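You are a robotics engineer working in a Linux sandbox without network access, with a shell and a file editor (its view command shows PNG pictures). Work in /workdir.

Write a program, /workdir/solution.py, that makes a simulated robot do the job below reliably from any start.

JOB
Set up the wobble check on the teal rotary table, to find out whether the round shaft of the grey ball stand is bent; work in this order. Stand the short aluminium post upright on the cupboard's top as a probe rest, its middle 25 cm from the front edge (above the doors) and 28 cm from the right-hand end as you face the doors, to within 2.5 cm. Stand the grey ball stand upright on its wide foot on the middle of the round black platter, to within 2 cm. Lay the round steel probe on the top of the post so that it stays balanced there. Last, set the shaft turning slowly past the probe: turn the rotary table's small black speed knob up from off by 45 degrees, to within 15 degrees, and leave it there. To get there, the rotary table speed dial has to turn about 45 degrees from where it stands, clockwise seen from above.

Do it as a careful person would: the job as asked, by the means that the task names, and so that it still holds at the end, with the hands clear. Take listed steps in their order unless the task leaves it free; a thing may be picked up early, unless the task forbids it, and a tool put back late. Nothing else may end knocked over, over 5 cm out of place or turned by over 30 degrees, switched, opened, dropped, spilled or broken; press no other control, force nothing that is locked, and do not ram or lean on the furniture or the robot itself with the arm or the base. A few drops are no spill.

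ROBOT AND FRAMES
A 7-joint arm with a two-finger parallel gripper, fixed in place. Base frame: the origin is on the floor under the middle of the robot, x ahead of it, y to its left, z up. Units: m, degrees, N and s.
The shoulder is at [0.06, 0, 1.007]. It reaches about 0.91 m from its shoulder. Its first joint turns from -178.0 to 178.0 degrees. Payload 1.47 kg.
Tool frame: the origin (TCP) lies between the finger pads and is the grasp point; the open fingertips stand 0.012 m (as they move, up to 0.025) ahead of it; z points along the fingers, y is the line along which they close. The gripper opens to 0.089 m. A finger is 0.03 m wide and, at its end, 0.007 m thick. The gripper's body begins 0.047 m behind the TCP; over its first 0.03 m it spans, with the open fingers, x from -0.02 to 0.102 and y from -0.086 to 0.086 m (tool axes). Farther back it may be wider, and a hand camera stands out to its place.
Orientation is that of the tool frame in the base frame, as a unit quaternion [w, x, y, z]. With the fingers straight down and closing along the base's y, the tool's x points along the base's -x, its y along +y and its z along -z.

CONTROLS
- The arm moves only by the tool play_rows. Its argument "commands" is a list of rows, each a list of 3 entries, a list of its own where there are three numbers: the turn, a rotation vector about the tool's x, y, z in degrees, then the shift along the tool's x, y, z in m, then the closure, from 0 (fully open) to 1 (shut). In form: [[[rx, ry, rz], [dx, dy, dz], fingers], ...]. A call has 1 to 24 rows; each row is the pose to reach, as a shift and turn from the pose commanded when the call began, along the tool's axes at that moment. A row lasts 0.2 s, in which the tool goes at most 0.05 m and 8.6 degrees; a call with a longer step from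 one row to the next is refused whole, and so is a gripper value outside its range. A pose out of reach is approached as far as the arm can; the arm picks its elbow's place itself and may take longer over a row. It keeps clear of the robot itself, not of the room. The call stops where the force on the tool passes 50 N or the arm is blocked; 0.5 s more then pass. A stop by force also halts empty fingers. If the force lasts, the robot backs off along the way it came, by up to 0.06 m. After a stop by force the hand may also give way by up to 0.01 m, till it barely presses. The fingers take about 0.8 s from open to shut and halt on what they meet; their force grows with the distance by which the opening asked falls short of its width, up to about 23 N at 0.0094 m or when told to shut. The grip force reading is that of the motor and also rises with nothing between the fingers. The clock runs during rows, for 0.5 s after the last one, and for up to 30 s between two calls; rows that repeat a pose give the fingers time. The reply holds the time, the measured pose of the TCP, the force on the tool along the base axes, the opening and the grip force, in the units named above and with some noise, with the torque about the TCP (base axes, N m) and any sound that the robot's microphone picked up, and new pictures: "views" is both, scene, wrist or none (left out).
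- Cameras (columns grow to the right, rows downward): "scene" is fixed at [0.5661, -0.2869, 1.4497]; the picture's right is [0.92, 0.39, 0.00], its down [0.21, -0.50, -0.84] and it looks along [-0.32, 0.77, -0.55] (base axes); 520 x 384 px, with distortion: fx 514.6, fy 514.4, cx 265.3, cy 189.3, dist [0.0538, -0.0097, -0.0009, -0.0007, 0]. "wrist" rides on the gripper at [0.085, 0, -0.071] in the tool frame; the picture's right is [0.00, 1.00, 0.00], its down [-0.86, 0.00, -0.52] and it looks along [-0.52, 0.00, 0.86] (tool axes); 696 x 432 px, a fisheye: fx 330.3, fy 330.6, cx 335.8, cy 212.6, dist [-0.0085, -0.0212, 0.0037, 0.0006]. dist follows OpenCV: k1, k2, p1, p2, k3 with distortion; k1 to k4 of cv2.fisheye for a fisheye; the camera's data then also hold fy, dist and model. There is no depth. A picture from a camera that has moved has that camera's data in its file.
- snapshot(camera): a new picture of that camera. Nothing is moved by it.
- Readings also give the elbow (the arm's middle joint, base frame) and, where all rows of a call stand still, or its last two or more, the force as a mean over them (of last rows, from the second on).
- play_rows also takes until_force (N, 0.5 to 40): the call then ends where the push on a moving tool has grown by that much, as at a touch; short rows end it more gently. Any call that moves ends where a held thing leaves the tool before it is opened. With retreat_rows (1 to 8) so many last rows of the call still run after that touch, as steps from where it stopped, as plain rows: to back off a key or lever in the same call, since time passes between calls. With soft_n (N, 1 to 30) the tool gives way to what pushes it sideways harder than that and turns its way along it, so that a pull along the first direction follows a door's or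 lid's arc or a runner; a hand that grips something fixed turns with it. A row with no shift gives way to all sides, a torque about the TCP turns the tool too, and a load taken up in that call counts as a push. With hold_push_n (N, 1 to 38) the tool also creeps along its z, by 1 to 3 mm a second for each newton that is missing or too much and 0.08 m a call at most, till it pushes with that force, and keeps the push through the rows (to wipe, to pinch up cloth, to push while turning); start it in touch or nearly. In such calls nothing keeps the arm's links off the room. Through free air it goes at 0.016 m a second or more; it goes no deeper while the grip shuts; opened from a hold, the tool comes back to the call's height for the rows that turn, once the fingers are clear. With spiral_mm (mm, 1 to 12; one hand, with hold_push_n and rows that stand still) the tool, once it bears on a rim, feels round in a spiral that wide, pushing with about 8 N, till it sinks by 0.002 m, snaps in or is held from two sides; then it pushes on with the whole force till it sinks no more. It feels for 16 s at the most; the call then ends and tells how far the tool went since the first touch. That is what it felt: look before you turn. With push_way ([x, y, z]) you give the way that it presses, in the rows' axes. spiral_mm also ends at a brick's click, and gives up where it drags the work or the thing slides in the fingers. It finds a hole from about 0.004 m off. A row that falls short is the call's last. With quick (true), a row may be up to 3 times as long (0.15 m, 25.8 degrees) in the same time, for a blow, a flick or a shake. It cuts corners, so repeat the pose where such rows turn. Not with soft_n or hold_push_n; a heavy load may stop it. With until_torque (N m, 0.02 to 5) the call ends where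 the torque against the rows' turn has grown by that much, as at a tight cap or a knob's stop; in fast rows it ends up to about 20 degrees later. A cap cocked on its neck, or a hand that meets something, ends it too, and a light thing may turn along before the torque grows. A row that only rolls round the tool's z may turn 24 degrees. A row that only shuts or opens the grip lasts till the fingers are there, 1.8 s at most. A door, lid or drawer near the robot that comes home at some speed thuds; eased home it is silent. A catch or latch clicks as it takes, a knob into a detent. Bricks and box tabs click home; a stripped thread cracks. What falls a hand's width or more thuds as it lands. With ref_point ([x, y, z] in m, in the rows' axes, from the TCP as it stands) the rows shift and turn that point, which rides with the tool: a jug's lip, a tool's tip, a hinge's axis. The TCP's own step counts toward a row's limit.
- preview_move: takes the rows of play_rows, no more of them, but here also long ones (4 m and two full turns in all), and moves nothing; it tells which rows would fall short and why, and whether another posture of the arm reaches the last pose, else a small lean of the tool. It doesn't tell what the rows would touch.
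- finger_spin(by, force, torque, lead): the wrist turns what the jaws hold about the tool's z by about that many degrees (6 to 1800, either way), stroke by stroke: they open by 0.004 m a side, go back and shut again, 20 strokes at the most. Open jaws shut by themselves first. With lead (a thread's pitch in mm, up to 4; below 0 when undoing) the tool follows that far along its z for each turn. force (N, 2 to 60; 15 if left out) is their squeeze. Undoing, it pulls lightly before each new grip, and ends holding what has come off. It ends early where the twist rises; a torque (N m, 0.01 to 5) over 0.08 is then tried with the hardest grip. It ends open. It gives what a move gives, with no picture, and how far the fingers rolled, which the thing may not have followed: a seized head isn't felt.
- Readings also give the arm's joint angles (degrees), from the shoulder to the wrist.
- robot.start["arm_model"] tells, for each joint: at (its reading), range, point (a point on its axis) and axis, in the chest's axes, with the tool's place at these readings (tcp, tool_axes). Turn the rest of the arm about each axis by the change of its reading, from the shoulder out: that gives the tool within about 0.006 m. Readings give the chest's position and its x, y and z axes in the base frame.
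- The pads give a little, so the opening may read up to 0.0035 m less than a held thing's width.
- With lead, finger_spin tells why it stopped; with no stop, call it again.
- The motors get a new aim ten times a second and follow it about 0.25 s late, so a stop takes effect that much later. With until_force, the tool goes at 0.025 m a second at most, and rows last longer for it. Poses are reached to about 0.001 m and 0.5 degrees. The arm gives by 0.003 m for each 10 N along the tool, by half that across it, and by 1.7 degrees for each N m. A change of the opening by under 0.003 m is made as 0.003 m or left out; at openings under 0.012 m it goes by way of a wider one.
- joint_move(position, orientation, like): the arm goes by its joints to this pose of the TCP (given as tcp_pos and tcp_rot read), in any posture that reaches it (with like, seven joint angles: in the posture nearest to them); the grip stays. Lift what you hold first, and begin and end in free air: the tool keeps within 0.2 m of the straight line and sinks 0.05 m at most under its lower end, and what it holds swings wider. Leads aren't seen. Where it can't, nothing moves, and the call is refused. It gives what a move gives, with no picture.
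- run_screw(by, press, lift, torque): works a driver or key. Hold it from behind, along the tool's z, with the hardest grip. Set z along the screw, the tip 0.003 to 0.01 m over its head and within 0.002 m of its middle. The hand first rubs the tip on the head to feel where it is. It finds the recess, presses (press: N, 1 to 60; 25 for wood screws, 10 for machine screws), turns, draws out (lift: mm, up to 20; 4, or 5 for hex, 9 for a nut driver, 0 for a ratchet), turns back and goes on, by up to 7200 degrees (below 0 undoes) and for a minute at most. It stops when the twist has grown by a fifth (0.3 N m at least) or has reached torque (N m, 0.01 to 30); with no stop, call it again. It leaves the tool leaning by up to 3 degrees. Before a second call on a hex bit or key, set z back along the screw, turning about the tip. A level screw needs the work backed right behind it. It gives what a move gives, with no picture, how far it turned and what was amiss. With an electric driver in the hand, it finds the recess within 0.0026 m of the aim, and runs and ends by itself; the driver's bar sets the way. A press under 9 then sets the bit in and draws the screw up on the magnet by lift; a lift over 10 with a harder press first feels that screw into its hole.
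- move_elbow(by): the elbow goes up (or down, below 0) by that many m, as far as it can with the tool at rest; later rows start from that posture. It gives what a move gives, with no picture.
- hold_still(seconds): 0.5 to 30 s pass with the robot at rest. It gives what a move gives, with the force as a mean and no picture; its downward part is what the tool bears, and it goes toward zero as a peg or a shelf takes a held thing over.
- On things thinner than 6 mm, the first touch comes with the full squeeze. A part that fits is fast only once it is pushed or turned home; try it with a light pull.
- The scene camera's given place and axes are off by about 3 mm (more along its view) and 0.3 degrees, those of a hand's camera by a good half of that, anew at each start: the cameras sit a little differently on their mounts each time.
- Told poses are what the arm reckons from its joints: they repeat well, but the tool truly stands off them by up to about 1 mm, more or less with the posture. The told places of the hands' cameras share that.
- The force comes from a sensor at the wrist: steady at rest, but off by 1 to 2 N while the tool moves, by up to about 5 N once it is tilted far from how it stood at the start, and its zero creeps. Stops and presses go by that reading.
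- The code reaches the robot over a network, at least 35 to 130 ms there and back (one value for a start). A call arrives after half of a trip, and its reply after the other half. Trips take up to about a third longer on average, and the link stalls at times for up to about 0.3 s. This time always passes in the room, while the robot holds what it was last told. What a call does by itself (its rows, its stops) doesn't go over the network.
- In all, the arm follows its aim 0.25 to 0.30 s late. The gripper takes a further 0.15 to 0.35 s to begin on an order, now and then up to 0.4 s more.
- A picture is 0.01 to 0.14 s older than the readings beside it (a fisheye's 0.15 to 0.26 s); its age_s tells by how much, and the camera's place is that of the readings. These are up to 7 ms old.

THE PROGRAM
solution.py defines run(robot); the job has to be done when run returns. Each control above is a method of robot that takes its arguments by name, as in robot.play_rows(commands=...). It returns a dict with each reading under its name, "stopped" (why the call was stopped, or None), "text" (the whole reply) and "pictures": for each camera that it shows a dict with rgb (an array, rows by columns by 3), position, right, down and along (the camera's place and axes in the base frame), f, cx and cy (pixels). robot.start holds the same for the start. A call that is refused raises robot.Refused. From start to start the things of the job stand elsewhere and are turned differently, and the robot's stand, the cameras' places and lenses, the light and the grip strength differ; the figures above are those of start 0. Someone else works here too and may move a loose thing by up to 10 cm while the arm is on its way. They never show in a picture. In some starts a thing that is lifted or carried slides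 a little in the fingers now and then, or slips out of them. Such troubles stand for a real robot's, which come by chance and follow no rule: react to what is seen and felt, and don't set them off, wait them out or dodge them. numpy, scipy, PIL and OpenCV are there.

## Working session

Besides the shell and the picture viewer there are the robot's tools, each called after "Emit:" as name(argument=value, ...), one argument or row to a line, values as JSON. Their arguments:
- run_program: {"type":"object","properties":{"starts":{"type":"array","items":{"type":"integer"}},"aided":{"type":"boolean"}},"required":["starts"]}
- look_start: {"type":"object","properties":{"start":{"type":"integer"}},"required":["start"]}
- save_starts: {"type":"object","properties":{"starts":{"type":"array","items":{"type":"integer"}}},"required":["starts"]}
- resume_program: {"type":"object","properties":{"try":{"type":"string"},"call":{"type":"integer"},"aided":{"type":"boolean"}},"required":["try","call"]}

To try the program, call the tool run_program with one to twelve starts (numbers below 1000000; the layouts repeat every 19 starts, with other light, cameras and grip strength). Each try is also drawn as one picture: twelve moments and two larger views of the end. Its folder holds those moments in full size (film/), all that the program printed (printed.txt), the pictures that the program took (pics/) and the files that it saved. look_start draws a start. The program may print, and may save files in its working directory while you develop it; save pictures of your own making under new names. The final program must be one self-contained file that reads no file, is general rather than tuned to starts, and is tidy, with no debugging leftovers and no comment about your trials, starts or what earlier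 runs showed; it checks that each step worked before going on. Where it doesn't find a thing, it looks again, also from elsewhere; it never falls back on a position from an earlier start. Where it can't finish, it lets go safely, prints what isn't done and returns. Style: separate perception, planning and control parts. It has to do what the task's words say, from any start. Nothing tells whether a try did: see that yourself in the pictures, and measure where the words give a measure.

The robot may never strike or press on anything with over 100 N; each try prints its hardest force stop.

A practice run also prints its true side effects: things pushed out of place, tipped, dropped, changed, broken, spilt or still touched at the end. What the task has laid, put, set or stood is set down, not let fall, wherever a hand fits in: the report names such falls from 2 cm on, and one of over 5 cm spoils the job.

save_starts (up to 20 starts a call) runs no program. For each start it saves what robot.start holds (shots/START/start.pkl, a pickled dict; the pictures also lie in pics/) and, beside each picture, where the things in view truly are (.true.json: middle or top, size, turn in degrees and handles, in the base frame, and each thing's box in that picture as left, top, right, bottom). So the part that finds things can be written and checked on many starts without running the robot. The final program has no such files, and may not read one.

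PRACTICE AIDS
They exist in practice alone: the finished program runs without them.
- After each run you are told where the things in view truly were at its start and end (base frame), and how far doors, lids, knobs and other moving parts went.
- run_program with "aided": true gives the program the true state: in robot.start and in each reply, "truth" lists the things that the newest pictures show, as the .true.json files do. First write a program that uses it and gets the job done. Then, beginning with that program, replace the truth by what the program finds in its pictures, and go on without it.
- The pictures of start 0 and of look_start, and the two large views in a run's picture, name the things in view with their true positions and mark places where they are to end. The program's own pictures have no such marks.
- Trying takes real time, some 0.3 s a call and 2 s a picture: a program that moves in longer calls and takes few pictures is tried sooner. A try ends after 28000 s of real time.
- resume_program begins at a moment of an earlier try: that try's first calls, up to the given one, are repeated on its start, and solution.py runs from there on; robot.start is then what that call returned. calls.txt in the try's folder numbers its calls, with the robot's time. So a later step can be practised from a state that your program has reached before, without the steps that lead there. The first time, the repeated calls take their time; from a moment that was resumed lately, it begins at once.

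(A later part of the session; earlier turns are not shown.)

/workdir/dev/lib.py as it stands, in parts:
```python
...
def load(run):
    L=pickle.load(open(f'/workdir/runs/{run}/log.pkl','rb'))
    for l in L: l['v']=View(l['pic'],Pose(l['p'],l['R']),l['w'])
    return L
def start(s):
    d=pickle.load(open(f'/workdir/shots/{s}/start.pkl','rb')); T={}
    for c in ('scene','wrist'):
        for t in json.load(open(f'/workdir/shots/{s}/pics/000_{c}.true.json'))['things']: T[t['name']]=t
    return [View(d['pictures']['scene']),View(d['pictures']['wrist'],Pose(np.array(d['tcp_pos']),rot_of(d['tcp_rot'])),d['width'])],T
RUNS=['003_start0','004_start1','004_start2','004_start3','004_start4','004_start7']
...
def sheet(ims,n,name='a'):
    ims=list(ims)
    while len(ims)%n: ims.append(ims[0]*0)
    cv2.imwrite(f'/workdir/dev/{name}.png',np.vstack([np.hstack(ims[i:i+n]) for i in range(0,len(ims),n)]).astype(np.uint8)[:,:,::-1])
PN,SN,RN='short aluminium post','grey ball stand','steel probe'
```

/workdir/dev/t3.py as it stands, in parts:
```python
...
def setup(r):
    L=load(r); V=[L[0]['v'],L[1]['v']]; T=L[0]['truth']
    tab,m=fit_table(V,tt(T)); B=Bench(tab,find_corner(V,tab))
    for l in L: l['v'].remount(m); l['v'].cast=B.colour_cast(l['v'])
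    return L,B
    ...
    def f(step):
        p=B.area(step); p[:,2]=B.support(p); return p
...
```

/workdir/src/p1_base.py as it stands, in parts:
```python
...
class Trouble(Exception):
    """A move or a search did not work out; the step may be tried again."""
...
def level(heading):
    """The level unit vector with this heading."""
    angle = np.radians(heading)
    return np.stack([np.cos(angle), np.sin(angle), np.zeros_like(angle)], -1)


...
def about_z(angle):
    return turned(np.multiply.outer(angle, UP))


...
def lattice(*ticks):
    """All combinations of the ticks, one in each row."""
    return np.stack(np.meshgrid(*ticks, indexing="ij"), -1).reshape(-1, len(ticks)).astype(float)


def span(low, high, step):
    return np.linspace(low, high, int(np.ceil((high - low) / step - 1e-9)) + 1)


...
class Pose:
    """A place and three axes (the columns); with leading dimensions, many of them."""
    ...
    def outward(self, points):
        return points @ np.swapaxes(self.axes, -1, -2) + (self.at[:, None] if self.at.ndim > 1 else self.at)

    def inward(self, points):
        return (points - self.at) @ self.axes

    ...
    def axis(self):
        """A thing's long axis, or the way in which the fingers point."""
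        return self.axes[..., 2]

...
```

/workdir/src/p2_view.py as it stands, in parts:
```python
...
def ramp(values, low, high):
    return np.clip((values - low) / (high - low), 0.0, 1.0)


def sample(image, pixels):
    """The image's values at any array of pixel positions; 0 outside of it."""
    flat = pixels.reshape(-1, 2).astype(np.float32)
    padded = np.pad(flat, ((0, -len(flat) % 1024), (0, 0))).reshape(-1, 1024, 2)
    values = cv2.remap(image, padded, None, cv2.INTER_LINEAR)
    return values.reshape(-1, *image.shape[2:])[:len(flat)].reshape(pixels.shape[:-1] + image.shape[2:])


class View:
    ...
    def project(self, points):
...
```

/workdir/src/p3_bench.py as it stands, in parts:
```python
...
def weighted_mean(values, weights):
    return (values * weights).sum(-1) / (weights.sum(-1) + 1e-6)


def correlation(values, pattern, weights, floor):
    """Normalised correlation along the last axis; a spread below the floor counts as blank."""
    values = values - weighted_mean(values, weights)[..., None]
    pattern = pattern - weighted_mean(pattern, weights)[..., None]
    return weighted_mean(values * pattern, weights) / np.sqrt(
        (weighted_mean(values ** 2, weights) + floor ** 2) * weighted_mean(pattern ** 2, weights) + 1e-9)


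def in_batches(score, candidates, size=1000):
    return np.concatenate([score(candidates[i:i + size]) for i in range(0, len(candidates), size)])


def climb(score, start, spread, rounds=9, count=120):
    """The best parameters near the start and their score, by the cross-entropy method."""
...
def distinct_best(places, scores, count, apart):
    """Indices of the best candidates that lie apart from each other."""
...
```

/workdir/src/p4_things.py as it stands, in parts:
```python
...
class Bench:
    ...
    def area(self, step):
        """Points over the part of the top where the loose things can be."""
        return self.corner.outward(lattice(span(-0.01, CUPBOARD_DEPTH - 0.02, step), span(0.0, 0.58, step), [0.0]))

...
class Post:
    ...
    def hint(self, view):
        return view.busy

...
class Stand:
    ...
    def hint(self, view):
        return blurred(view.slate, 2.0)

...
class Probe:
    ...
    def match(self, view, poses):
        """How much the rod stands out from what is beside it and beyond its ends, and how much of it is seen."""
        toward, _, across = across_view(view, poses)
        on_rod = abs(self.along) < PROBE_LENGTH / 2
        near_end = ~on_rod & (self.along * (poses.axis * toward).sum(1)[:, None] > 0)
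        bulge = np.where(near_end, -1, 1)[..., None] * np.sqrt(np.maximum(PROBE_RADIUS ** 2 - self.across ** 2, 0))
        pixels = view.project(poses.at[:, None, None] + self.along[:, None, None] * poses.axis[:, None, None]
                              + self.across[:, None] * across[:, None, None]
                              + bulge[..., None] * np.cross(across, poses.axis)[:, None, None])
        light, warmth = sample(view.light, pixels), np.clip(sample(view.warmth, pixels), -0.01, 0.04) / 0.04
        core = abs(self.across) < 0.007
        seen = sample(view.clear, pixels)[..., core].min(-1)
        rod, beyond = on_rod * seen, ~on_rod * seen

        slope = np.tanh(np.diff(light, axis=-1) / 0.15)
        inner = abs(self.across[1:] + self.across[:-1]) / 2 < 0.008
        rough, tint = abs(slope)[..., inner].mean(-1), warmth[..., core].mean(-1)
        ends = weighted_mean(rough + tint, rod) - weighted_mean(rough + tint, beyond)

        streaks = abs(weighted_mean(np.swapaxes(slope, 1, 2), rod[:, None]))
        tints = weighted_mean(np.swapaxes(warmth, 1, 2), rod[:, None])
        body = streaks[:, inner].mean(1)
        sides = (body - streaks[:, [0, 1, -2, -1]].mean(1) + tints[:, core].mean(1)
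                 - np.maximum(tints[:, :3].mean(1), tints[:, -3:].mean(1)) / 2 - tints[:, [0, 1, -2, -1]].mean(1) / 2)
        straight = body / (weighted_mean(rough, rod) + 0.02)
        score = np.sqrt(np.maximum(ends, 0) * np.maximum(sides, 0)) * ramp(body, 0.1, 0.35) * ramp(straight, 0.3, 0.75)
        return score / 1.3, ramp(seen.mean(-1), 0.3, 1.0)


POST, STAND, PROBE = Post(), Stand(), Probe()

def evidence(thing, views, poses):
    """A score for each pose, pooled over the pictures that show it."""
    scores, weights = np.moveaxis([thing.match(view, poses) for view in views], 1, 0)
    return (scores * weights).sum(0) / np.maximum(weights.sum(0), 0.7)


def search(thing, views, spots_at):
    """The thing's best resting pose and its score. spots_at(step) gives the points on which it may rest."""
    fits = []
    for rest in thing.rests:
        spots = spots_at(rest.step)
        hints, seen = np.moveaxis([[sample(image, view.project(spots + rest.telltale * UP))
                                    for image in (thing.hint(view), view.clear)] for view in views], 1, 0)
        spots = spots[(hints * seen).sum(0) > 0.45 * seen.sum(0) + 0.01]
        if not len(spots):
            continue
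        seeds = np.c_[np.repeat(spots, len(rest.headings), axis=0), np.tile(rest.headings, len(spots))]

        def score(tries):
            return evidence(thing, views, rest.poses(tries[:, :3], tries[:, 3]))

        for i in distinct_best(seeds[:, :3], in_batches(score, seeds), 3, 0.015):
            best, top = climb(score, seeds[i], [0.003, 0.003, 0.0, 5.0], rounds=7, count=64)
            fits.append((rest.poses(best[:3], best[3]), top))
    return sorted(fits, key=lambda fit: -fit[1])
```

View /workdir/dev/a.png

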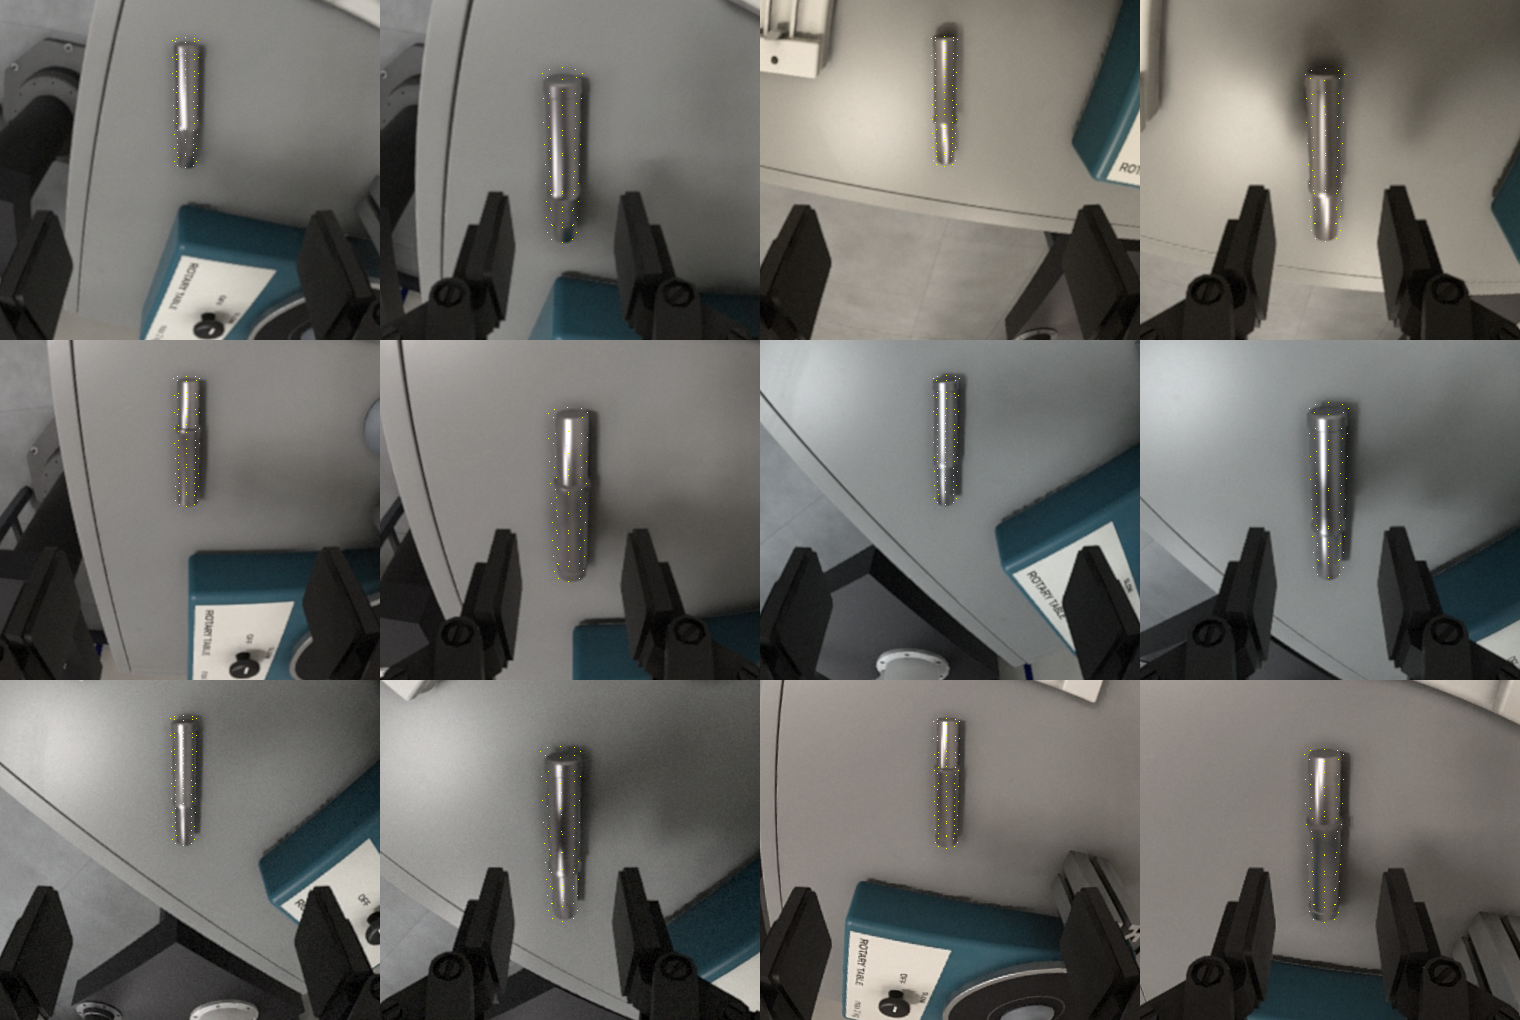

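```bash
cd /workdir; cat runs/004_start3/log.txt | cut -c1-260 | head -90; python3 - <<'E'
import pickle
d=pickle.load(open('shots/0/start.pkl','rb'))
print(d.keys()); print(d['arm_model']); print(d['text'])
E
```

```text
   TRUTH short aluminium post [0.508, 0.158, 0.924] -2.0 0
   TRUTH grey ball stand [0.453, 0.362, 0.851] 97.0 0
   TRUTH steel probe [0.36, 0.331, 0.828] 55.0 0
   TRUTH short aluminium post [0.508, 0.158, 0.924] -2.0 0
   TRUTH grey ball stand [0.453, 0.362, 0.851] 97.0 0
   TRUTH steel probe [0.36, 0.331, 0.828] 55.0 0
   TRUTH short aluminium post [0.508, 0.158, 0.924] -2.0 0
   TRUTH short aluminium post [0.508, 0.158, 0.924] -2.0 0
down t 12.6 p [0.5085, 0.1579, 0.9386] F [-0.3, -0.3, 0.1] M [0.04, -0.04, 0.0] w 0.0701 g 0.0 q [10.7, 2.7, 8.9, 118.7, -0.6, 58.5, -68.3] stop None {}
grip t 14.6 p [0.5084, 0.1579, 0.9385] F [-0.4, -0.4, 0.0] M [0.06, -0.03, 0.0] w 0.04 g 28.1 q [10.7, 2.7, 8.8, 118.7, -0.5, 58.5, -68.3] stop None {}
   TRUTH short aluminium post [0.508, 0.158, 0.924] -2.0 0
lift t 16.7 p [0.5078, 0.1576, 0.9693] F [-0.8, -0.6, 2.3] M [0.04, -0.06, -0.01] w 0.04 g 27.8 q [10.6, 0.9, 8.8, 115.6, -0.2, 63.3, -68.5] stop None {}
   TRUTH short aluminium post [0.508, 0.158, 0.924] -2.0 0
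up t 17.6 p [0.5078, 0.1576, 0.9693] F [-0.7, -0.6, 2.4] M [0.05, -0.05, 0.0] w 0.04 g 27.4 q [10.6, 0.9, 8.8, 115.6, -0.2, 63.3, -68.5] stop None {}
over t 20.6 p [0.5308, 0.2999, 0.97] F [-0.5, -0.6, -1.3] M [0.09, -0.08, 0.0] w 0.04 g 28.4 q [19.8, 17.5, 14.8, 94.7, -4.8, 68.6, -54.0] stop None {}
near t 22.2 p [0.5335, 0.3026, 0.9035] F [-3.8, -2.3, 23.9] M [0.01, 0.17, 0.01] w 0.04 g 27.6 q [19.7, 20.8, 14.6, 101.7, -5.9, 57.3, -53.8] stop None {}
   TRUTH short aluminium post [0.534, 0.303, 0.86] 0.0 0
EXTRA {'stopped in row 3': "the force on the tool changed by as much as was asked; the commanded pose now lies on the row's line, as far along as the tool got"} stopped in row 3: the force on the tool changed by as much as was asked; the commanded pose now lie
touch t 23.4 p [0.5327, 0.3021, 0.902] F [-0.6, -0.6, -1.2] M [0.09, -0.1, 0.0] w 0.04 g 28.1 q [19.6, 20.9, 14.7, 101.7, -5.8, 57.6, -53.8] stop stopped in row 3: the force on the tool changed by as much as was asked; the commanded pose now lies on the row's 
open t 24.7 p [0.5323, 0.303, 0.9023] F [-0.4, -0.6, 0.0] M [0.09, -0.05, 0.0] w 0.0456 g 0.1 q [19.9, 21.2, 14.6, 101.0, -6.1, 58.4, -53.5] stop None {}
   TRUTH short aluminium post [0.532, 0.302, 0.86] 0.0 0
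   TRUTH short aluminium post [0.532, 0.302, 0.86] 0.0 0
   TRUTH grey ball stand [0.453, 0.362, 0.851] 97.0 0
   TRUTH grey ball stand [0.453, 0.362, 0.851] 97.0 0
down t 34.9 p [0.4532, 0.3626, 0.874] F [-0.7, -0.6, -0.3] M [0.08, -0.11, 0.0] w 0.0496 g 0.1 q [25.7, 18.8, 18.4, 109.8, -7.2, 52.3, -42.5] stop None {}
grip t 36.3 p [0.4533, 0.3628, 0.8742] F [-0.5, -0.4, -0.2] M [0.06, -0.07, 0.0] w 0.0252 g 28.0 q [25.7, 18.8, 18.5, 109.9, -7.2, 52.2, -42.5] stop None {}
   TRUTH grey ball stand [0.453, 0.362, 0.851] 97.0 0
lift t 37.8 p [0.4531, 0.3632, 0.9042] F [-0.4, -0.2, -0.4] M [0.03, -0.06, 0.01] w 0.0252 g 27.7 q [25.5, 16.7, 18.9, 107.3, -6.3, 57.0, -42.9] stop None {}
   TRUTH grey ball stand [0.453, 0.362, 0.881] 97.0 0
up t 40.0 p [0.4532, 0.3627, 0.979] F [-0.1, -0.4, -0.3] M [0.05, -0.01, 0.0] w 0.0252 g 28.2 q [25.0, 12.8, 19.6, 99.9, -4.5, 68.2, -44.2] stop None {}
over t 42.9 p [0.5247, 0.1697, 0.9805] F [-0.3, 0.0, -0.3] M [0.0, -0.05, 0.0] w 0.0252 g 28.2 q [10.4, 4.4, 10.0, 109.5, -0.8, 66.2, -69.4] stop None {}
near t 43.9 p [0.5247, 0.1708, 0.948] F [-0.2, -0.1, -0.2] M [0.02, -0.02, 0.0] w 0.0252 g 28.5 q [10.5, 6.0, 10.1, 113.1, -1.2, 61.1, -69.0] stop None {}
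   TRUTH grey ball stand [0.525, 0.17, 0.925] 97.0 0
EXTRA {'stopped in row 17': "the force on the tool changed by as much as was asked; the commanded pose now lies on the row's line, as far along as the tool got"} stopped in row 17: the force on the tool changed by as much as was asked; the commanded pose now l
touch t 47.9 p [0.5256, 0.17, 0.9382] F [-0.6, -0.4, 0.6] M [0.03, -0.1, -0.01] w 0.0252 g 28.1 q [10.4, 6.6, 10.0, 113.9, -1.3, 59.6, -69.0] stop stopped in row 17: the force on the tool changed by as much as was asked; the commanded pose now lies on the row'
open t 49.5 p [0.5256, 0.17, 0.9383] F [-0.5, -0.1, -0.1] M [0.0, -0.07, 0.0] w 0.0312 g 0.1 q [10.5, 6.6, 10.0, 113.9, -1.3, 59.6, -68.5] stop None {}
   TRUTH grey ball stand [0.525, 0.169, 0.915] 96.0 0
   TRUTH grey ball stand [0.525, 0.169, 0.915] 96.0 0
   TRUTH steel probe [0.36, 0.331, 0.828] 55.0 0
   TRUTH steel probe [0.36, 0.331, 0.828] 55.0 0
down t 61.9 p [0.3609, 0.3299, 0.8475] F [-0.5, -0.3, 0.1] M [0.04, -0.07, -0.01] w 0.0404 g 0.1 q [22.0, 6.3, 25.9, 131.5, -4.1, 42.8, -4.1] stop None {}
grip t 63.5 p [0.3609, 0.3298, 0.8474] F [-0.4, -0.4, 0.1] M [0.03, -0.06, -0.01] w 0.0156 g 27.2 q [22.0, 6.3, 25.9, 131.6, -4.1, 42.8, -4.1] stop None {}
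   TRUTH steel probe [0.361, 0.33, 0.828] 55.0 5
lift t 64.8 p [0.3604, 0.3305, 0.877] F [-0.1, -0.2, -1.3] M [0.01, -0.01, 0.0] w 0.0156 g 27.7 q [21.7, 2.8, 26.2, 129.8, -1.7, 47.7, -5.8] stop None {}
   TRUTH steel probe [0.361, 0.331, 0.858] 55.0 5
up t 66.5 p [0.3602, 0.3305, 0.9601] F [-0.5, -0.2, -1.4] M [0.02, -0.08, -0.01] w 0.0156 g 28.4 q [21.4, -4.3, 25.8, 122.4, 2.1, 61.5, -8.7] stop None {}
EXTRA {'heard': 'thud', 'stopped in row 9': 'the held thing left the tool; the commanded pose is now the measured one'} stopped in row 9: the held thing left the tool; the commanded pose is now the measured one
over t 68.7 p [0.5205, 0.304, 0.9603] F [-0.3, -0.3, -0.3] M [0.04, -0.04, -0.01] w 0.0 g 20.7 q [15.2, 17.1, 21.0, 97.5, -6.7, 66.8, -49.8] stop stopped in row 9: the held thing left the tool; the commanded pose is now the measured one {'heard': 'thud'}
near t 69.7 p [0.5323, 0.302, 0.9371] F [-0.6, -0.6, 0.1] M [0.06, -0.09, 0.0] w 0.0 g 20.9 q [14.9, 19.9, 20.7, 97.7, -7.9, 63.9, -51.9] stop None {}
   TRUTH steel probe [0.493, 0.302, 0.828] 79.0 179
EXTRA {'stopped in row 20': "the force on the tool changed by as much as was asked; the commanded pose now lies on the row's line, as far along as the tool got"} stopped in row 20: the force on the tool changed by as much as was asked; the commanded pose now l
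touch t 74.3 p [0.5321, 0.3024, 0.9247] F [-0.5, -0.5, 0.6] M [0.03, -0.05, 0.0] w 0.0 g 21.2 q [14.9, 20.5, 20.6, 98.9, -8.2, 62.1, -51.6] stop stopped in row 20: the force on the tool changed by as much as was asked; the commanded pose now lies on the row's 
open t 75.9 p [0.532, 0.3026, 0.9255] F [-0.9, -0.2, 1.6] M [0.07, -0.07, 0.01] w 0.006 g 0.3 q [14.8, 20.5, 20.7, 98.9, -8.2, 62.2, -52.2] stop None {}
   TRUTH steel probe [0.493, 0.302, 0.828] 79.0 179
   TRUTH steel probe [0.493, 0.302, 0.828] 79.0 179
down t 87.0 p [0.4003, 0.17, 0.9032] F [-0.4, 0.0, 0.0] M [-0.01, -0.07, 0.0] w 0.0499 g 0.2 q [10.8, -12.5, 15.4, 140.8, 4.3, 51.6, -146.8] stop None {}
grip t 88.9 p [0.4002, 0.1701, 0.903] F [-0.1, -0.3, 0.0] M [0.23, -0.01, 0.01] w 0.0276 g 27.9 q [10.8, -12.6, 15.3, 141.0, 4.4, 51.4, -147.0] stop None {}
turn t 92.0 p [0.4002, 0.1702, 0.9029] F [-0.8, 0.1, 1.6] M [-0.23, 0.34, 0.0] w 0.0276 g 27.8 q [6.5, -13.1, 19.7, 141.2, 5.4, 51.2, -102.5] stop None {}
{'name': 'rotary table speed dial', 'centre': [0.4, 0.17, 0.887], 'handles': [[0.4, 0.17, 0.891]], 'moves': 'turns', 'axis': [0.0, 0.0, -1.0], 'pivot': [0.4, 0.17, 0.875], 'now': 45.1, 'shut_open': [0.0, 180.0]}
   TRUTH short aluminium post [0.532, 0.302, 0.86] 0.0 0
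   TRUTH grey ball stand [0.525, 0.169, 0.915] 96.0 0
   TRUTH steel probe [0.493, 0.302, 0.828] 79.0 179
dict_keys(['stopped', 'text', 'clock', 'tcp_pos', 'tcp_rot', 'ft_force', 'moment', 'width', 'gripper_force', 'joint angles', 'elbow', 'chest position', 'chest axes', 'pictures', 'arm_model'])
{'at': [76.32, -14.07, 0.28, 91.61, 0.05, 102.47, -103.43], 'range': [[-175.0, 175.0], [-116.0, 118.0], [-175.0, 175.0], [-3.0, 181.0], [-175.0, 175.0], [-95.0, 178.0], [-175.0, 175.0]], 'point': [[0.06, 0.0, 0.0], [0.06, 0.0, 0.0], [0.0432, -0.0692, 0.2842], [0.055, -0.0197, 0.297], [0.1285, 0.2894, 0.4465], [0.1285, 0.2894, 0.4465], [0.1461, 0.3633, 0.3495]], 'axis': [[0.0, 0.0, 1.0], [-0.9716, 0.2366, 0.0], [-0.0575, -0.2361, 0.97], [-0.9727, 0.232, -0.0012], [0.2263, 0.9499, 0.2157], [-0.9728, 0.2318, -0.0003], [0.0003, -0.0003, -1.0]], 'slides': [False, False, False, False, False, False, False], 'tcp': [0.1462, 0.3633, 0.1997], 'tool_axes': [[-1.0, -0.0004, -0.0003], [-0.0004, 1.0, -0.0003], [0.0003, -0.0003, -1.0]]}
clock: 0.0
tcp_pos: [0.1464, 0.3633, 1.2067]
tcp_rot: [0.0, 0.0, 1.0, 0.0]
ft_force: [0.0, 0.0, 0.0]
moment: [0.0, 0.0, 0.0]
width: 0.0889
gripper_force: 0.0
joint angles: [76.3, -14.1, 0.3, 91.6, 0.0, 102.5, -103.4]
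elbow: [0.0551, -0.02, 1.3039]
chest position: [-0.0, 0.0001, 1.007]
chest axes: [[1.0, -0.0004, 0.0], [0.0004, 1.0, 0.0], [0.0, 0.0, 1.0]]
```

```bash
cd /workdir; grep -h TRUTH runs/004_start1/log.txt | cut -c1-200; echo; grep -h "TRUTH grey" runs/004_start2/log.txt runs/004_start4/log.txt| cut -c1-200; cat runs/004_start1/calls.txt | cut -c1-150 | head -70
```

```text
   TRUTH short aluminium post [0.492, 0.263, 0.924] -111.0 0
   TRUTH grey ball stand [0.455, 0.423, 0.851] -155.0 0
   TRUTH steel probe [0.363, 0.45, 0.828] 12.0 0
   TRUTH short aluminium post [0.492, 0.263, 0.924] -111.0 0
   TRUTH grey ball stand [0.455, 0.423, 0.851] -155.0 0
   TRUTH steel probe [0.363, 0.45, 0.828] 12.0 0
   TRUTH short aluminium post [0.492, 0.263, 0.924] -111.0 0
   TRUTH short aluminium post [0.492, 0.263, 0.924] -111.0 0
   TRUTH short aluminium post [0.492, 0.263, 0.924] -111.0 0
   TRUTH short aluminium post [0.491, 0.263, 0.954] -111.0 0
   TRUTH short aluminium post [0.53, 0.399, 0.87] -90.0 1
   TRUTH short aluminium post [0.53, 0.399, 0.86] -90.0 0
   TRUTH short aluminium post [0.53, 0.399, 0.86] -90.0 0
   TRUTH grey ball stand [0.455, 0.423, 0.851] -155.0 0
   TRUTH grey ball stand [0.489, 0.491, 0.851] -160.0 0
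   TRUTH grey ball stand [0.489, 0.491, 0.851] -160.0 0
   TRUTH grey ball stand [0.489, 0.491, 0.851] -160.0 0
   TRUTH grey ball stand [0.489, 0.491, 0.851] -160.0 0
   TRUTH grey ball stand [0.489, 0.491, 0.851] -160.0 0
   TRUTH grey ball stand [0.489, 0.491, 0.851] -160.0 0
   TRUTH steel probe [0.363, 0.45, 0.828] 12.0 0
   TRUTH steel probe [0.363, 0.45, 0.828] 12.0 0
   TRUTH steel probe [0.364, 0.449, 0.828] 12.0 0
   TRUTH steel probe [0.364, 0.45, 0.858] 12.0 0
   TRUTH steel probe [0.349, 0.478, 0.828] 18.0 127
   TRUTH steel probe [0.349, 0.478, 0.828] 18.0 127
   TRUTH steel probe [0.349, 0.478, 0.828] 18.0 127
   TRUTH short aluminium post [0.532, 0.4, 0.86] -91.0 0
   TRUTH grey ball stand [0.489, 0.491, 0.851] -160.0 0
   TRUTH steel probe [0.349, 0.478, 0.828] 18.0 127

   TRUTH grey ball stand [0.441, 0.408, 0.851] 159.0 0
   TRUTH grey ball stand [0.441, 0.408, 0.851] 159.0 0
   TRUTH grey ball stand [0.441, 0.408, 0.851] 159.0 0
   TRUTH grey ball stand [0.505, 0.469, 0.851] 160.0 0
   TRUTH grey ball stand [0.505, 0.469, 0.851] 160.0 0
   TRUTH grey ball stand [0.505, 0.469, 0.851] 160.0 0
   TRUTH grey ball stand [0.505, 0.469, 0.851] 160.0 0
   TRUTH grey ball stand [0.505, 0.469, 0.851] 160.0 0
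   TRUTH grey ball stand [0.505, 0.469, 0.851] 160.0 0
   TRUTH grey ball stand [0.505, 0.469, 0.851] 160.0 0
   TRUTH grey ball stand [0.456, 0.362, 0.851] -107.0 0
   TRUTH grey ball stand [0.456, 0.362, 0.851] -107.0 0
   TRUTH grey ball stand [0.456, 0.362, 0.851] -107.0 0
   TRUTH grey ball stand [0.477, 0.421, 0.851] -107.0 0
   TRUTH grey ball stand [0.477, 0.421, 0.851] -107.0 0
   TRUTH grey ball stand [0.477, 0.421, 0.851] -107.0 0
   TRUTH grey ball stand [0.477, 0.421, 0.851] -107.0 0
   TRUTH grey ball stand [0.477, 0.421, 0.851] -107.0 0
   TRUTH grey ball stand [0.477, 0.421, 0.851] -107.0 0
   TRUTH grey ball stand [0.477, 0.421, 0.851] -107.0 0
1 1.6 s joint_move
2 1.7 s snapshot
3 4.2 s play_rows
4 4.3 s snapshot
5 5.9 s play_rows
6 5.9 s snapshot
7 7.3 s play_rows
8 8.3 s play_rows
9 8.4 s snapshot
10 10.8 s play_rows
11 12.7 s play_rows
12 12.8 s snapshot
13 14.0 s play_rows
14 14.0 s snapshot
15 14.8 s play_rows
16 17.0 s play_rows
17 18.6 s play_rows
18 18.7 s snapshot
19 22.2 s play_rows
20 23.8 s play_rows
21 25.1 s play_rows
22 25.2 s snapshot
23 27.0 s play_rows
24 27.0 s snapshot
25 27.9 s play_rows
26 29.4 s play_rows
27 29.4 s snapshot
28 30.8 s play_rows
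29 31.8 s play_rows
30 31.9 s snapshot
31 34.3 s play_rows
32 35.9 s play_rows
33 36.0 s snapshot
34 37.2 s play_rows
35 37.2 s snapshot
36 38.6 s play_rows
37 41.0 s play_rows
38 42.0 s play_rows
39 42.1 s snapshot
40 46.7 s play_rows
41 47.9 s play_rows
42 49.3 s play_rows
43 49.3 s snapshot
44 51.1 s play_rows
45 51.2 s snapshot
46 53.2 s play_rows
47 55.8 s play_rows
48 55.9 s snapshot
49 57.7 s play_rows
50 58.7 s play_rows
51 58.7 s snapshot
52 61.1 s play_rows
53 62.5 s play_rows
54 62.6 s snapshot
55 63.8 s play_rows
56 63.9 s snapshot
57 65.2 s play_rows
58 69.0 s play_rows
59 70.0 s play_rows
60 70.1 s snapshot
61 74.6 s play_rows
62 76.1 s play_rows
63 77.5 s play_rows
64 77.5 s snapshot
65 79.3 s play_rows
66 79.4 s snapshot
67 80.4 s play_rows
68 83.2 s play_rows
69 84.7 s play_rows
70 84.7 s snapshot
```

```bash
cd /workdir; cat > solution.py <<'E'
import numpy as np, time
def run(robot):
    s=robot.start
    for rows in ([[[0,0,0],[0.0,0.0,0.1],0]], [[[0,0,0],[-0.3,0,0],0],[[0,0,0],[-1.2,0,0],0]], [[[0,0,-60],[0,0,0],0],[[0,0,-120],[0,0,0],0]],
                 [[[0,0,60],[0,0,0],0],[[0,0,120],[0,0,0],0]], [[[0,0,170],[0,0,0],0],[[0,0,260],[0,0,0],0]], [[[0,0,0],[0.1,-0.3,0.1],0]],[[[0,0,0],[-0.3,0,0.1],0],[[0,55,0],[-0.3,0,0.25],0]]):
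        t=time.time()
        try:
            r=robot.preview_move(commands=rows)
            print(rows, {k:v for k,v in r.items() if k not in('pictures',)}, round(time.time()-t,2))
        except Exception as e: print('EXC',type(e),e)
E
```

```text
(no output)
```

Emit:
run_program(
  starts=[0],
  aided=true,
)

```text
start 0: the program ran to its end; ended at 0 s after 7 calls; force stops 0; side effects: none; picture: runs/005_start0/film.png
truly, at the start (base frame, m): short aluminium post middle [0.509, 0.29, 0.924], turned 97.0 degrees; side cupboard top top [0.506, 0.77, 0.82], turned -90.0 degrees; grey ball stand middle [0.455, 0.419, 0.851], turned 151.0 degrees; platter top top [0.525, 0.27, 0.884], turned 180.0 degrees; steel probe middle [0.333, 0.434, 0.828], turned 106.0 degrees; short post top top [0.509, 0.29, 0.964], turned 85.0 degrees; rotary table speed dial middle [0.4, 0.27, 0.887], turned to 0.0 degrees (shut 0.0, open 180.0)
truly, at the end (base frame, m): short aluminium post middle [0.509, 0.29, 0.924], turned 97.0 degrees; side cupboard top top [0.506, 0.77, 0.82], turned -90.0 degrees; grey ball stand middle [0.455, 0.419, 0.851], turned 151.0 degrees; platter top top [0.525, 0.27, 0.884], turned 180.0 degrees; steel probe middle [0.333, 0.434, 0.828], turned 106.0 degrees; short post top top [0.509, 0.29, 0.964], turned 85.0 degrees; rotary table speed dial middle [0.4, 0.27, 0.887], turned to 0.0 degrees (shut 0.0, open 180.0)
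truly, parts that move: rotary table speed dial turns from 0 (shut) to 180 (open) degrees: 0 at the start, 0 to 0 on the way, 0 at the end
tilt': 0, 'foot_top_z': [0.82, 0.836]}, {'name': 'short post top', 'top': [0.509, 0.29, 0.964], 'size': [0.036, 0.036], 'yaw': 85.0}, {'name': 'rotary table speed dial', 'centre': [0.4, 0.27, 0.887], 'handles': [[0.4, 0.27, 0.891]], 'moves': 'turns', 'axis': [0.0, 0.0, -1.0], 'pivot': [0.4, 0.27, 0.875], 'now': 0.0, 'shut_open': [0.0, 180.0]}]} 0.09
[[[0, 0, 0], [0.1, -0.3, 0.1], 0]] {'stopped': None, 'text': 'every row is in reach', 'every row is in reach': '', 'truth': [{'name': 'short aluminium post', 'centre': [0.509, 0.29, 0.924], 'size': [0.04, 0.04, 0.08], 'yaw': 97.0, 'tilt': 0, 'foot_top_z': [0.884, 0.964]}, {'name': 'side cupboard top', 'top': [0.506, 0.77, 0.82], 'size': [1.29, 0.45], 'yaw': -90.0}, {'name': 'grey ball stand', 'centre': [0.455, 0.419, 0.851], 'size': [0.052, 0.052, 0.062], 'yaw': 151.0, 'tilt': 0, 'foot_top_z': [0.82, 0.882]}, {'name': 'platter top', 'top': [0.525, 0.27, 0.884], 'size': [0.1, 0.1], 'yaw': 180.0}, {'name': 'steel probe', 'centre': [0.333, 0.434, 0.828], 'size': [0.088, 0.016, 0.016], 'yaw': 106.0, 'tilt': 0, 'foot_top_z': [0.82, 0.836]}, {'name': 'short post top', 'top': [0.509, 0.29, 0.964], 'size': [0.036, 0.036], 'yaw': 85.0}, {'name': 'rotary table speed dial', 'centre': [0.4, 0.27, 0.887], 'handles': [[0.4, 0.27, 0.891]], 'moves': 'turns', 'axis': [0.0, 0.0, -1.0], 'pivot': [0.4, 0.27, 0.875], 'now': 0.0, 'shut_open': [0.0, 180.0]}]} 0.07
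[[[0, 0, 0], [-0.3, 0, 0.1], 0], [[0, 55, 0], [-0.3, 0, 0.25], 0]] {'stopped': None, 'text': 'every row is in reach', 'every row is in reach': '', 'truth': [{'name': 'short aluminium post', 'centre': [0.509, 0.29, 0.924], 'size': [0.04, 0.04, 0.08], 'yaw': 97.0, 'tilt': 0, 'foot_top_z': [0.884, 0.964]}, {'name': 'side cupboard top', 'top': [0.506, 0.77, 0.82], 'size': [1.29, 0.45], 'yaw': -90.0}, {'name': 'grey ball stand', 'centre': [0.455, 0.419, 0.851], 'size': [0.052, 0.052, 0.062], 'yaw': 151.0, 'tilt': 0, 'foot_top_z': [0.82, 0.882]}, {'name': 'platter top', 'top': [0.525, 0.27, 0.884], 'size': [0.1, 0.1], 'yaw': 180.0}, {'name': 'steel probe', 'centre': [0.333, 0.434, 0.828], 'size': [0.088, 0.016, 0.016], 'yaw': 106.0, 'tilt': 0, 'foot_top_z': [0.82, 0.836]}, {'name': 'short post top', 'top': [0.509, 0.29, 0.964], 'size': [0.036, 0.036], 'yaw': 85.0}, {'name': 'rotary table speed dial', 'centre': [0.4, 0.27, 0.887], 'handles': [[0.4, 0.27, 0.891]], 'moves': 'turns', 'axis': [0.0, 0.0, -1.0], 'pivot': [0.4, 0.27, 0.875], 'now': 0.0, 'shut_open': [0.0, 180.0]}]} 0.15
```

```bash
cd /workdir; sed -e "s/'truth': \[.*\]}//" runs/005_start0/printed.txt | cut -c1-900
```

```text
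[[[0, 0, 0], [0.0, 0.0, 0.1], 0]] {'stopped': None, 'text': 'every row is in reach', 'every row is in reach': '',  0.12
[[[0, 0, 0], [-0.3, 0, 0], 0], [[0, 0, 0], [-1.2, 0, 0], 0]] {'stopped': None, 'text': 'would fall short: row 2 (row 2: the arm is stretched; short by 0.877 m and 0.0 degrees; no clear posture reaches the last pose from here)', 'would fall short': 'row 2 (row 2: the arm is stretched; short by 0.877 m and 0.0 degrees; no clear posture reaches the last pose from here)',  0.22
[[[0, 0, -60], [0, 0, 0], 0], [[0, 0, -120], [0, 0, 0], 0]] {'stopped': None, 'text': 'would fall short: row 2 (row 2: joint 1, 7 at its end (1 is at the shoulder); short by 0.002 m and 10.0 degrees; another posture of the arm reaches the last pose)', 'would fall short': 'row 2 (row 2: joint 1, 7 at its end (1 is at the shoulder); short by 0.002 m and 10.0 degrees; another posture of the arm reaches the last pose)',  0.16
[[[0, 0, 60], [0, 0, 0], 0], [[0, 0, 120], [0, 0, 0], 0]] {'stopped': None, 'text': 'every row is in reach', 'every row is in reach': '',  0.07
[[[0, 0, 170], [0, 0, 0], 0], [[0, 0, 260], [0, 0, 0], 0]] {'stopped': None, 'text': 'every row is in reach', 'every row is in reach': '',  0.09
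[[[0, 0, 0], [0.1, -0.3, 0.1], 0]] {'stopped': None, 'text': 'every row is in reach', 'every row is in reach': '',  0.07
[[[0, 0, 0], [-0.3, 0, 0.1], 0], [[0, 55, 0], [-0.3, 0, 0.25], 0]] {'stopped': None, 'text': 'every row is in reach', 'every row is in reach': '',  0.15
```

```bash
cd /workdir; printf 'def run(robot):\n    return\n' > solution.py; cat > dev/t7.py <<'E'
from t3 import *
ims=[]
for r in RUNS:
    L,B=setup(r)
    for i in (23,25,0):
        v=L[i]['v']
        g=lattice(span(0.025,-0.025+1e-9,-0.00025)[:200] if 0 else np.linspace(0.025,-0.025,200),np.linspace(0.025,-0.025,200),[0.0])
        q=v.project(B.knob+g@B.table.axes.T).reshape(200,200,2)
        im=sample(v.rgb,q); im=(255*(im/255)**0.6).astype(np.uint8); im[100,::4]=(255,255,0); im[::4,100]=(255,255,0)
        ims.append(im)
sheet(ims,6)
E
cd dev; python3 t7.py
```

```text
(no output)
```

View /workdir/dev/a.png

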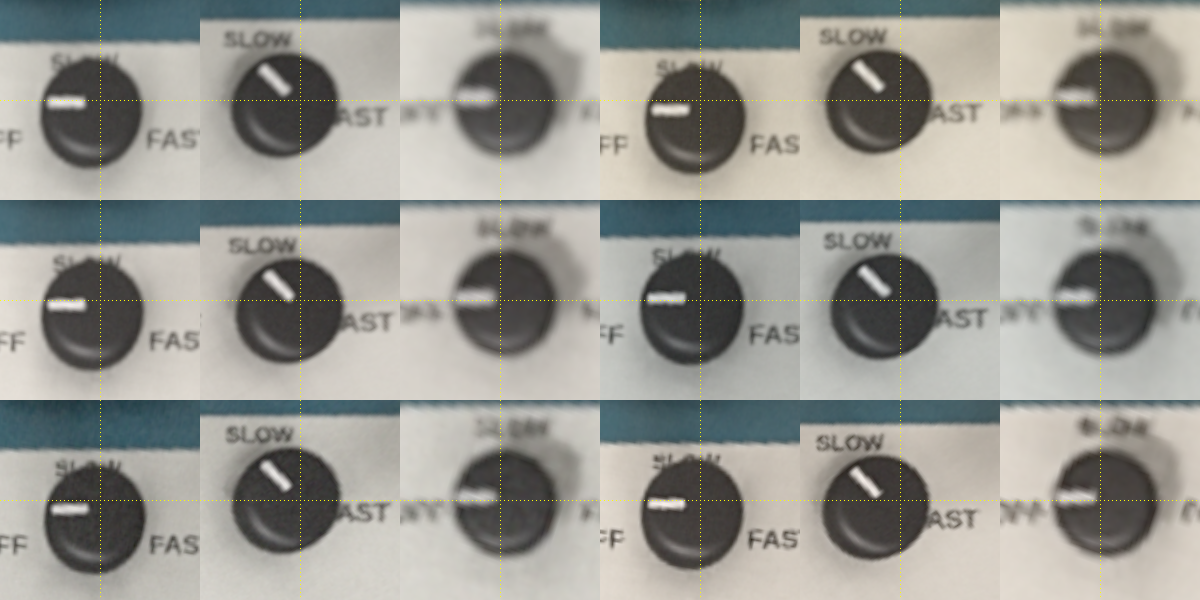

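```bash
cd /workdir; python3 - <<'E'
s=open('src/p4_things.py').read()
old=s[s.index("        streaks = abs(weighted_mean(np.swapaxes(slope"):s.index("POST, STAND, PROBE = ")]
new='''        halves = np.stack([rod * (self.along < -0.01), rod * (self.along > 0.01)], 1)
        streaks = abs(weighted_mean(np.swapaxes(slope, 1, 2)[:, None], halves[:, :, None])).mean(1)
        tints = weighted_mean(np.swapaxes(warmth, 1, 2), rod[:, None])
        body = streaks[:, inner].mean(1)
        sides = (body - streaks[:, [0, 1, -2, -1]].mean(1) + tints[:, core].mean(1)
                 - np.maximum(tints[:, :3].mean(1), tints[:, -3:].mean(1)) / 2 - tints[:, [0, 1, -2, -1]].mean(1) / 2)
        score = np.sqrt(np.maximum(ends, 0) * np.maximum(sides, 0)) * ramp(body, 0.1, 0.3)
        return score / 1.3, ramp(seen.mean(-1), 0.3, 1.0)


'''
s=s.replace(old,new)
old=s[s.index("def search("):]
new='''def is_upright(pose):
    return pose.axis[2] > 0.95


def refit(thing, views, pose):
    """The best pose near the given one, slid and turned on its support, and its score."""
    def poses(tries):
        return Pose(pose.at + tries[..., :3], about_z(tries[..., 3]) @ pose.axes)

    turn = 0.0 if thing is STAND and is_upright(pose) else 4.0
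    best, score = climb(lambda tries: evidence(thing, views, poses(tries)), np.zeros(4),
                        [0.003, 0.003, 0.0, turn], rounds=7, count=64)
    return poses(best), score


def search(thing, views, spots_at):
    """Likely resting poses of the thing with their scores. spots_at(step) gives the points on which it may rest."""
    fits = []
    for rest in thing.rests:
        spots = spots_at(rest.step)
        hints, seen = np.moveaxis([[sample(image, view.project(spots + rest.telltale * UP))
                                    for image in (thing.hint(view), view.clear)] for view in views], 1, 0)
        spots = spots[(hints * seen).sum(0) > 0.45 * seen.sum(0) + 0.01]
        if len(spots):
            seeds = np.c_[np.repeat(spots, len(rest.headings), axis=0), np.tile(rest.headings, len(spots))]
            scores = in_batches(lambda tries: evidence(thing, views, rest.poses(tries[:, :3], tries[:, 3])), seeds)
            fits += [refit(thing, views, rest.poses(seeds[i, :3], seeds[i, 3]))
                     for i in distinct_best(seeds[:, :3], scores, 4, 0.015)]
    return sorted(fits, key=lambda fit: -fit[1])


def read_knob(view, bench):
    """The middle of the knob's top, and how far its white pointer is turned clockwise from off (the table's left)."""
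    ring = level(span(0, 345, 15))
    rim = np.vstack([radius * ring - 0.005 * UP for radius in (0.0105, 0.012, 0.014, 0.0155)])
    bar = lattice([-0.0028, -0.0007, 0.0007, 0.0028], span(0.003, 0.0105, 0.0015), [0.0])

    def match(points, pattern):
        pixels = view.project(points)
        return correlation(sample(view.light, pixels), pattern, sample(view.clear, pixels), 0.1)

    shift, rim_score = climb(lambda tries: match(bench.knob + tries[:, None] + rim, np.repeat([0, 0, 1, 1], len(ring))),
                             np.zeros(3), [0.003, 0.003, 0.0])
    middle = bench.knob + shift

    def pointer(tries):
        axes = bench.table.axes @ about_z(-tries[:, 0])
        return match(Pose(middle + tries[:, 1:] * axes[..., 0], axes).outward(bar), 1.0 * (abs(bar[:, 0]) < 0.001))

    seeds = lattice(span(-90, 265, 5), [-0.001, 0.0, 0.001])
    (angle, _), bar_score = climb(pointer, seeds[np.argmax(pointer(seeds))], [4.0, 0.0005])
    if min(rim_score, bar_score) < 0.6:
        raise Trouble("the speed knob is not seen well enough")
    return middle, float(angle)
'''
s=s.replace(old,new)
open('src/p4_things.py','w').write(s)
E
cat > dev/t8.py <<'E'
from t3 import *
for r in RUNS:
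    L,B=setup(r); out=''
    for i in (23,25):
        m,a=read_knob(L[i]['v'],B); T=L[i]['truth']['rotary table speed dial']
        out+=f" | {(m-np.array(T['centre']))*1000} {a:.1f} true {T['now']}"
    print(r,out)
    out=''
    for idx in ([0,1],[1],[16],[17],[22],[26]):
        T=L[idx[-1]]['truth'][RN]; c=np.array(T['centre']); V=[L[i]['v'] for i in idx]
        P=PROBE.rests[0].poses(c-UP*0.008,T['yaw']); p,s=refit(PROBE,V,P)
        F=search(PROBE,V,area(B)); false=max([f[1] for f in F if np.linalg.norm(f[0].at-c)>0.03]+[0]); got=max([f[1] for f in F if np.linalg.norm(f[0].at-c)<0.01]+[0])
        e=P.inward(p.at)*1000
        out+=f" | z{c[2]:.2f} {e[1]:.0f},{e[2]:.0f} s{s:.2f} g{got:.2f} f{false:.2f}"
    print('   ',out)
    T=L[26]['truth'][PN]; c=np.array(T['centre']); print('    post end',refit(POST,[L[26]['v']],POST.rests[0].poses(c-UP*.04,T['yaw']))[1], 'probe ghost', refit(PROBE,[L[15]['v']],PROBE.rests[0].poses(c+UP*.04,T['yaw']))[1],refit(PROBE,[L[26]['v']],PROBE.rests[0].poses(c+UP*.04,T['yaw']))[1])
E
cd dev; time python3 t8.py
```

```text
003_start0  | [ 1.2  0.3 11.9] 0.8 true 0.0 | [ 2.   0.3 11.9] 44.6 true 45.0
     | z0.83 -2,-4 s0.80 g0.80 f0.47 | z0.83 -3,-4 s0.77 g0.77 f0.46 | z0.83 -2,-1 s0.80 g0.80 f0.46 | z0.83 -1,-1 s0.81 g0.81 f0.46 | z0.91 -4,-3 s0.92 g0.00 f0.84 | z0.91 -3,-0 s0.89 g0.00 f0.72
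    post end 0.2504437330761684 probe ghost 0.0 0.8908839821815491
004_start1  | [-3.6  2.3 16.2] -0.6 true 0.0 | [ 0.   4.6 16.2] 45.1 true 45.5
     | z0.83 1,3 s0.73 g0.71 f0.58 | z0.83 1,2 s0.76 g0.77 f0.58 | z0.83 -0,4 s0.79 g0.82 f0.61 | z0.83 0,3 s0.67 g0.70 f0.72 | z0.83 -1,3 s0.69 g0.71 f0.52 | z0.83 2,1 s0.76 g0.76 f0.58
    post end 0.8376931059420701 probe ghost 0.0 0.2020159363746643
004_start2  | [-0.1  1.5 12.6] -0.0 true 0.0 | [-0.1  0.2 12.6] 45.0 true 45.5
     | z0.83 5,3 s0.75 g0.75 f0.46 | z0.83 3,0 s0.72 g0.72 f0.53 | z0.83 2,-0 s0.89 g0.90 f0.59 | z0.83 3,0 s0.73 g0.73 f0.53 | z0.91 1,1 s0.89 g0.00 f0.72 | z0.91 1,-1 s0.85 g0.00 f0.67
    post end 0.46117158385478324 probe ghost 0.0 0.19305607676506042
004_start3  | [ 0.3  0.9 14.1] -0.3 true 0.0 | [ 0.1  0.8 14.1] 44.8 true 45.1
     | z0.83 1,2 s0.69 g0.69 f0.47 | z0.83 1,1 s0.77 g0.77 f0.45 | z0.83 -0,1 s0.79 g0.80 f0.47 | z0.83 1,-1 s0.79 g0.81 f0.50 | z0.83 -3,2 s0.64 g0.63 f0.43 | z0.83 -2,1 s0.81 g0.83 f0.44
    post end 0.8208898906870734 probe ghost 0.0 0.06513644754886627
004_start4  | [-2.2  0.3 11.3] -1.7 true 0.0 | [ 1.4  0.5 11.3] 44.3 true 44.6
     | z0.83 -4,0 s0.72 g0.73 f0.44 | z0.83 -0,1 s0.72 g0.72 f0.49 | z0.83 -2,-2 s0.81 g0.82 f0.53 | z0.83 -1,-1 s0.76 g0.76 f0.50 | z0.91 -1,0 s0.85 g0.00 f0.80 | z0.91 -0,-1 s0.93 g0.00 f0.70
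    post end 0.27474787088025737 probe ghost 0.0 0.14176282286643982
004_start7  | [-2.9  2.4 14.5] 0.5 true 0.0 | [-2.2  4.5 14.5] 46.0 true 45.4
     | z0.83 0,1 s0.84 g0.82 f0.58 | z0.83 1,1 s0.90 g0.91 f0.60 | z0.83 3,-2 s0.91 g0.92 f0.65 | z0.83 4,-1 s0.76 g0.78 f0.47 | z0.91 -0,-1 s0.81 g0.00 f0.71 | z0.91 2,-1 s0.87 g0.00 f0.71
    post end 0.34783865861124696 probe ghost 0.0 0.87308669090271
real	0m59.107s
user	1m1.310s
sys	0m4.072s
```

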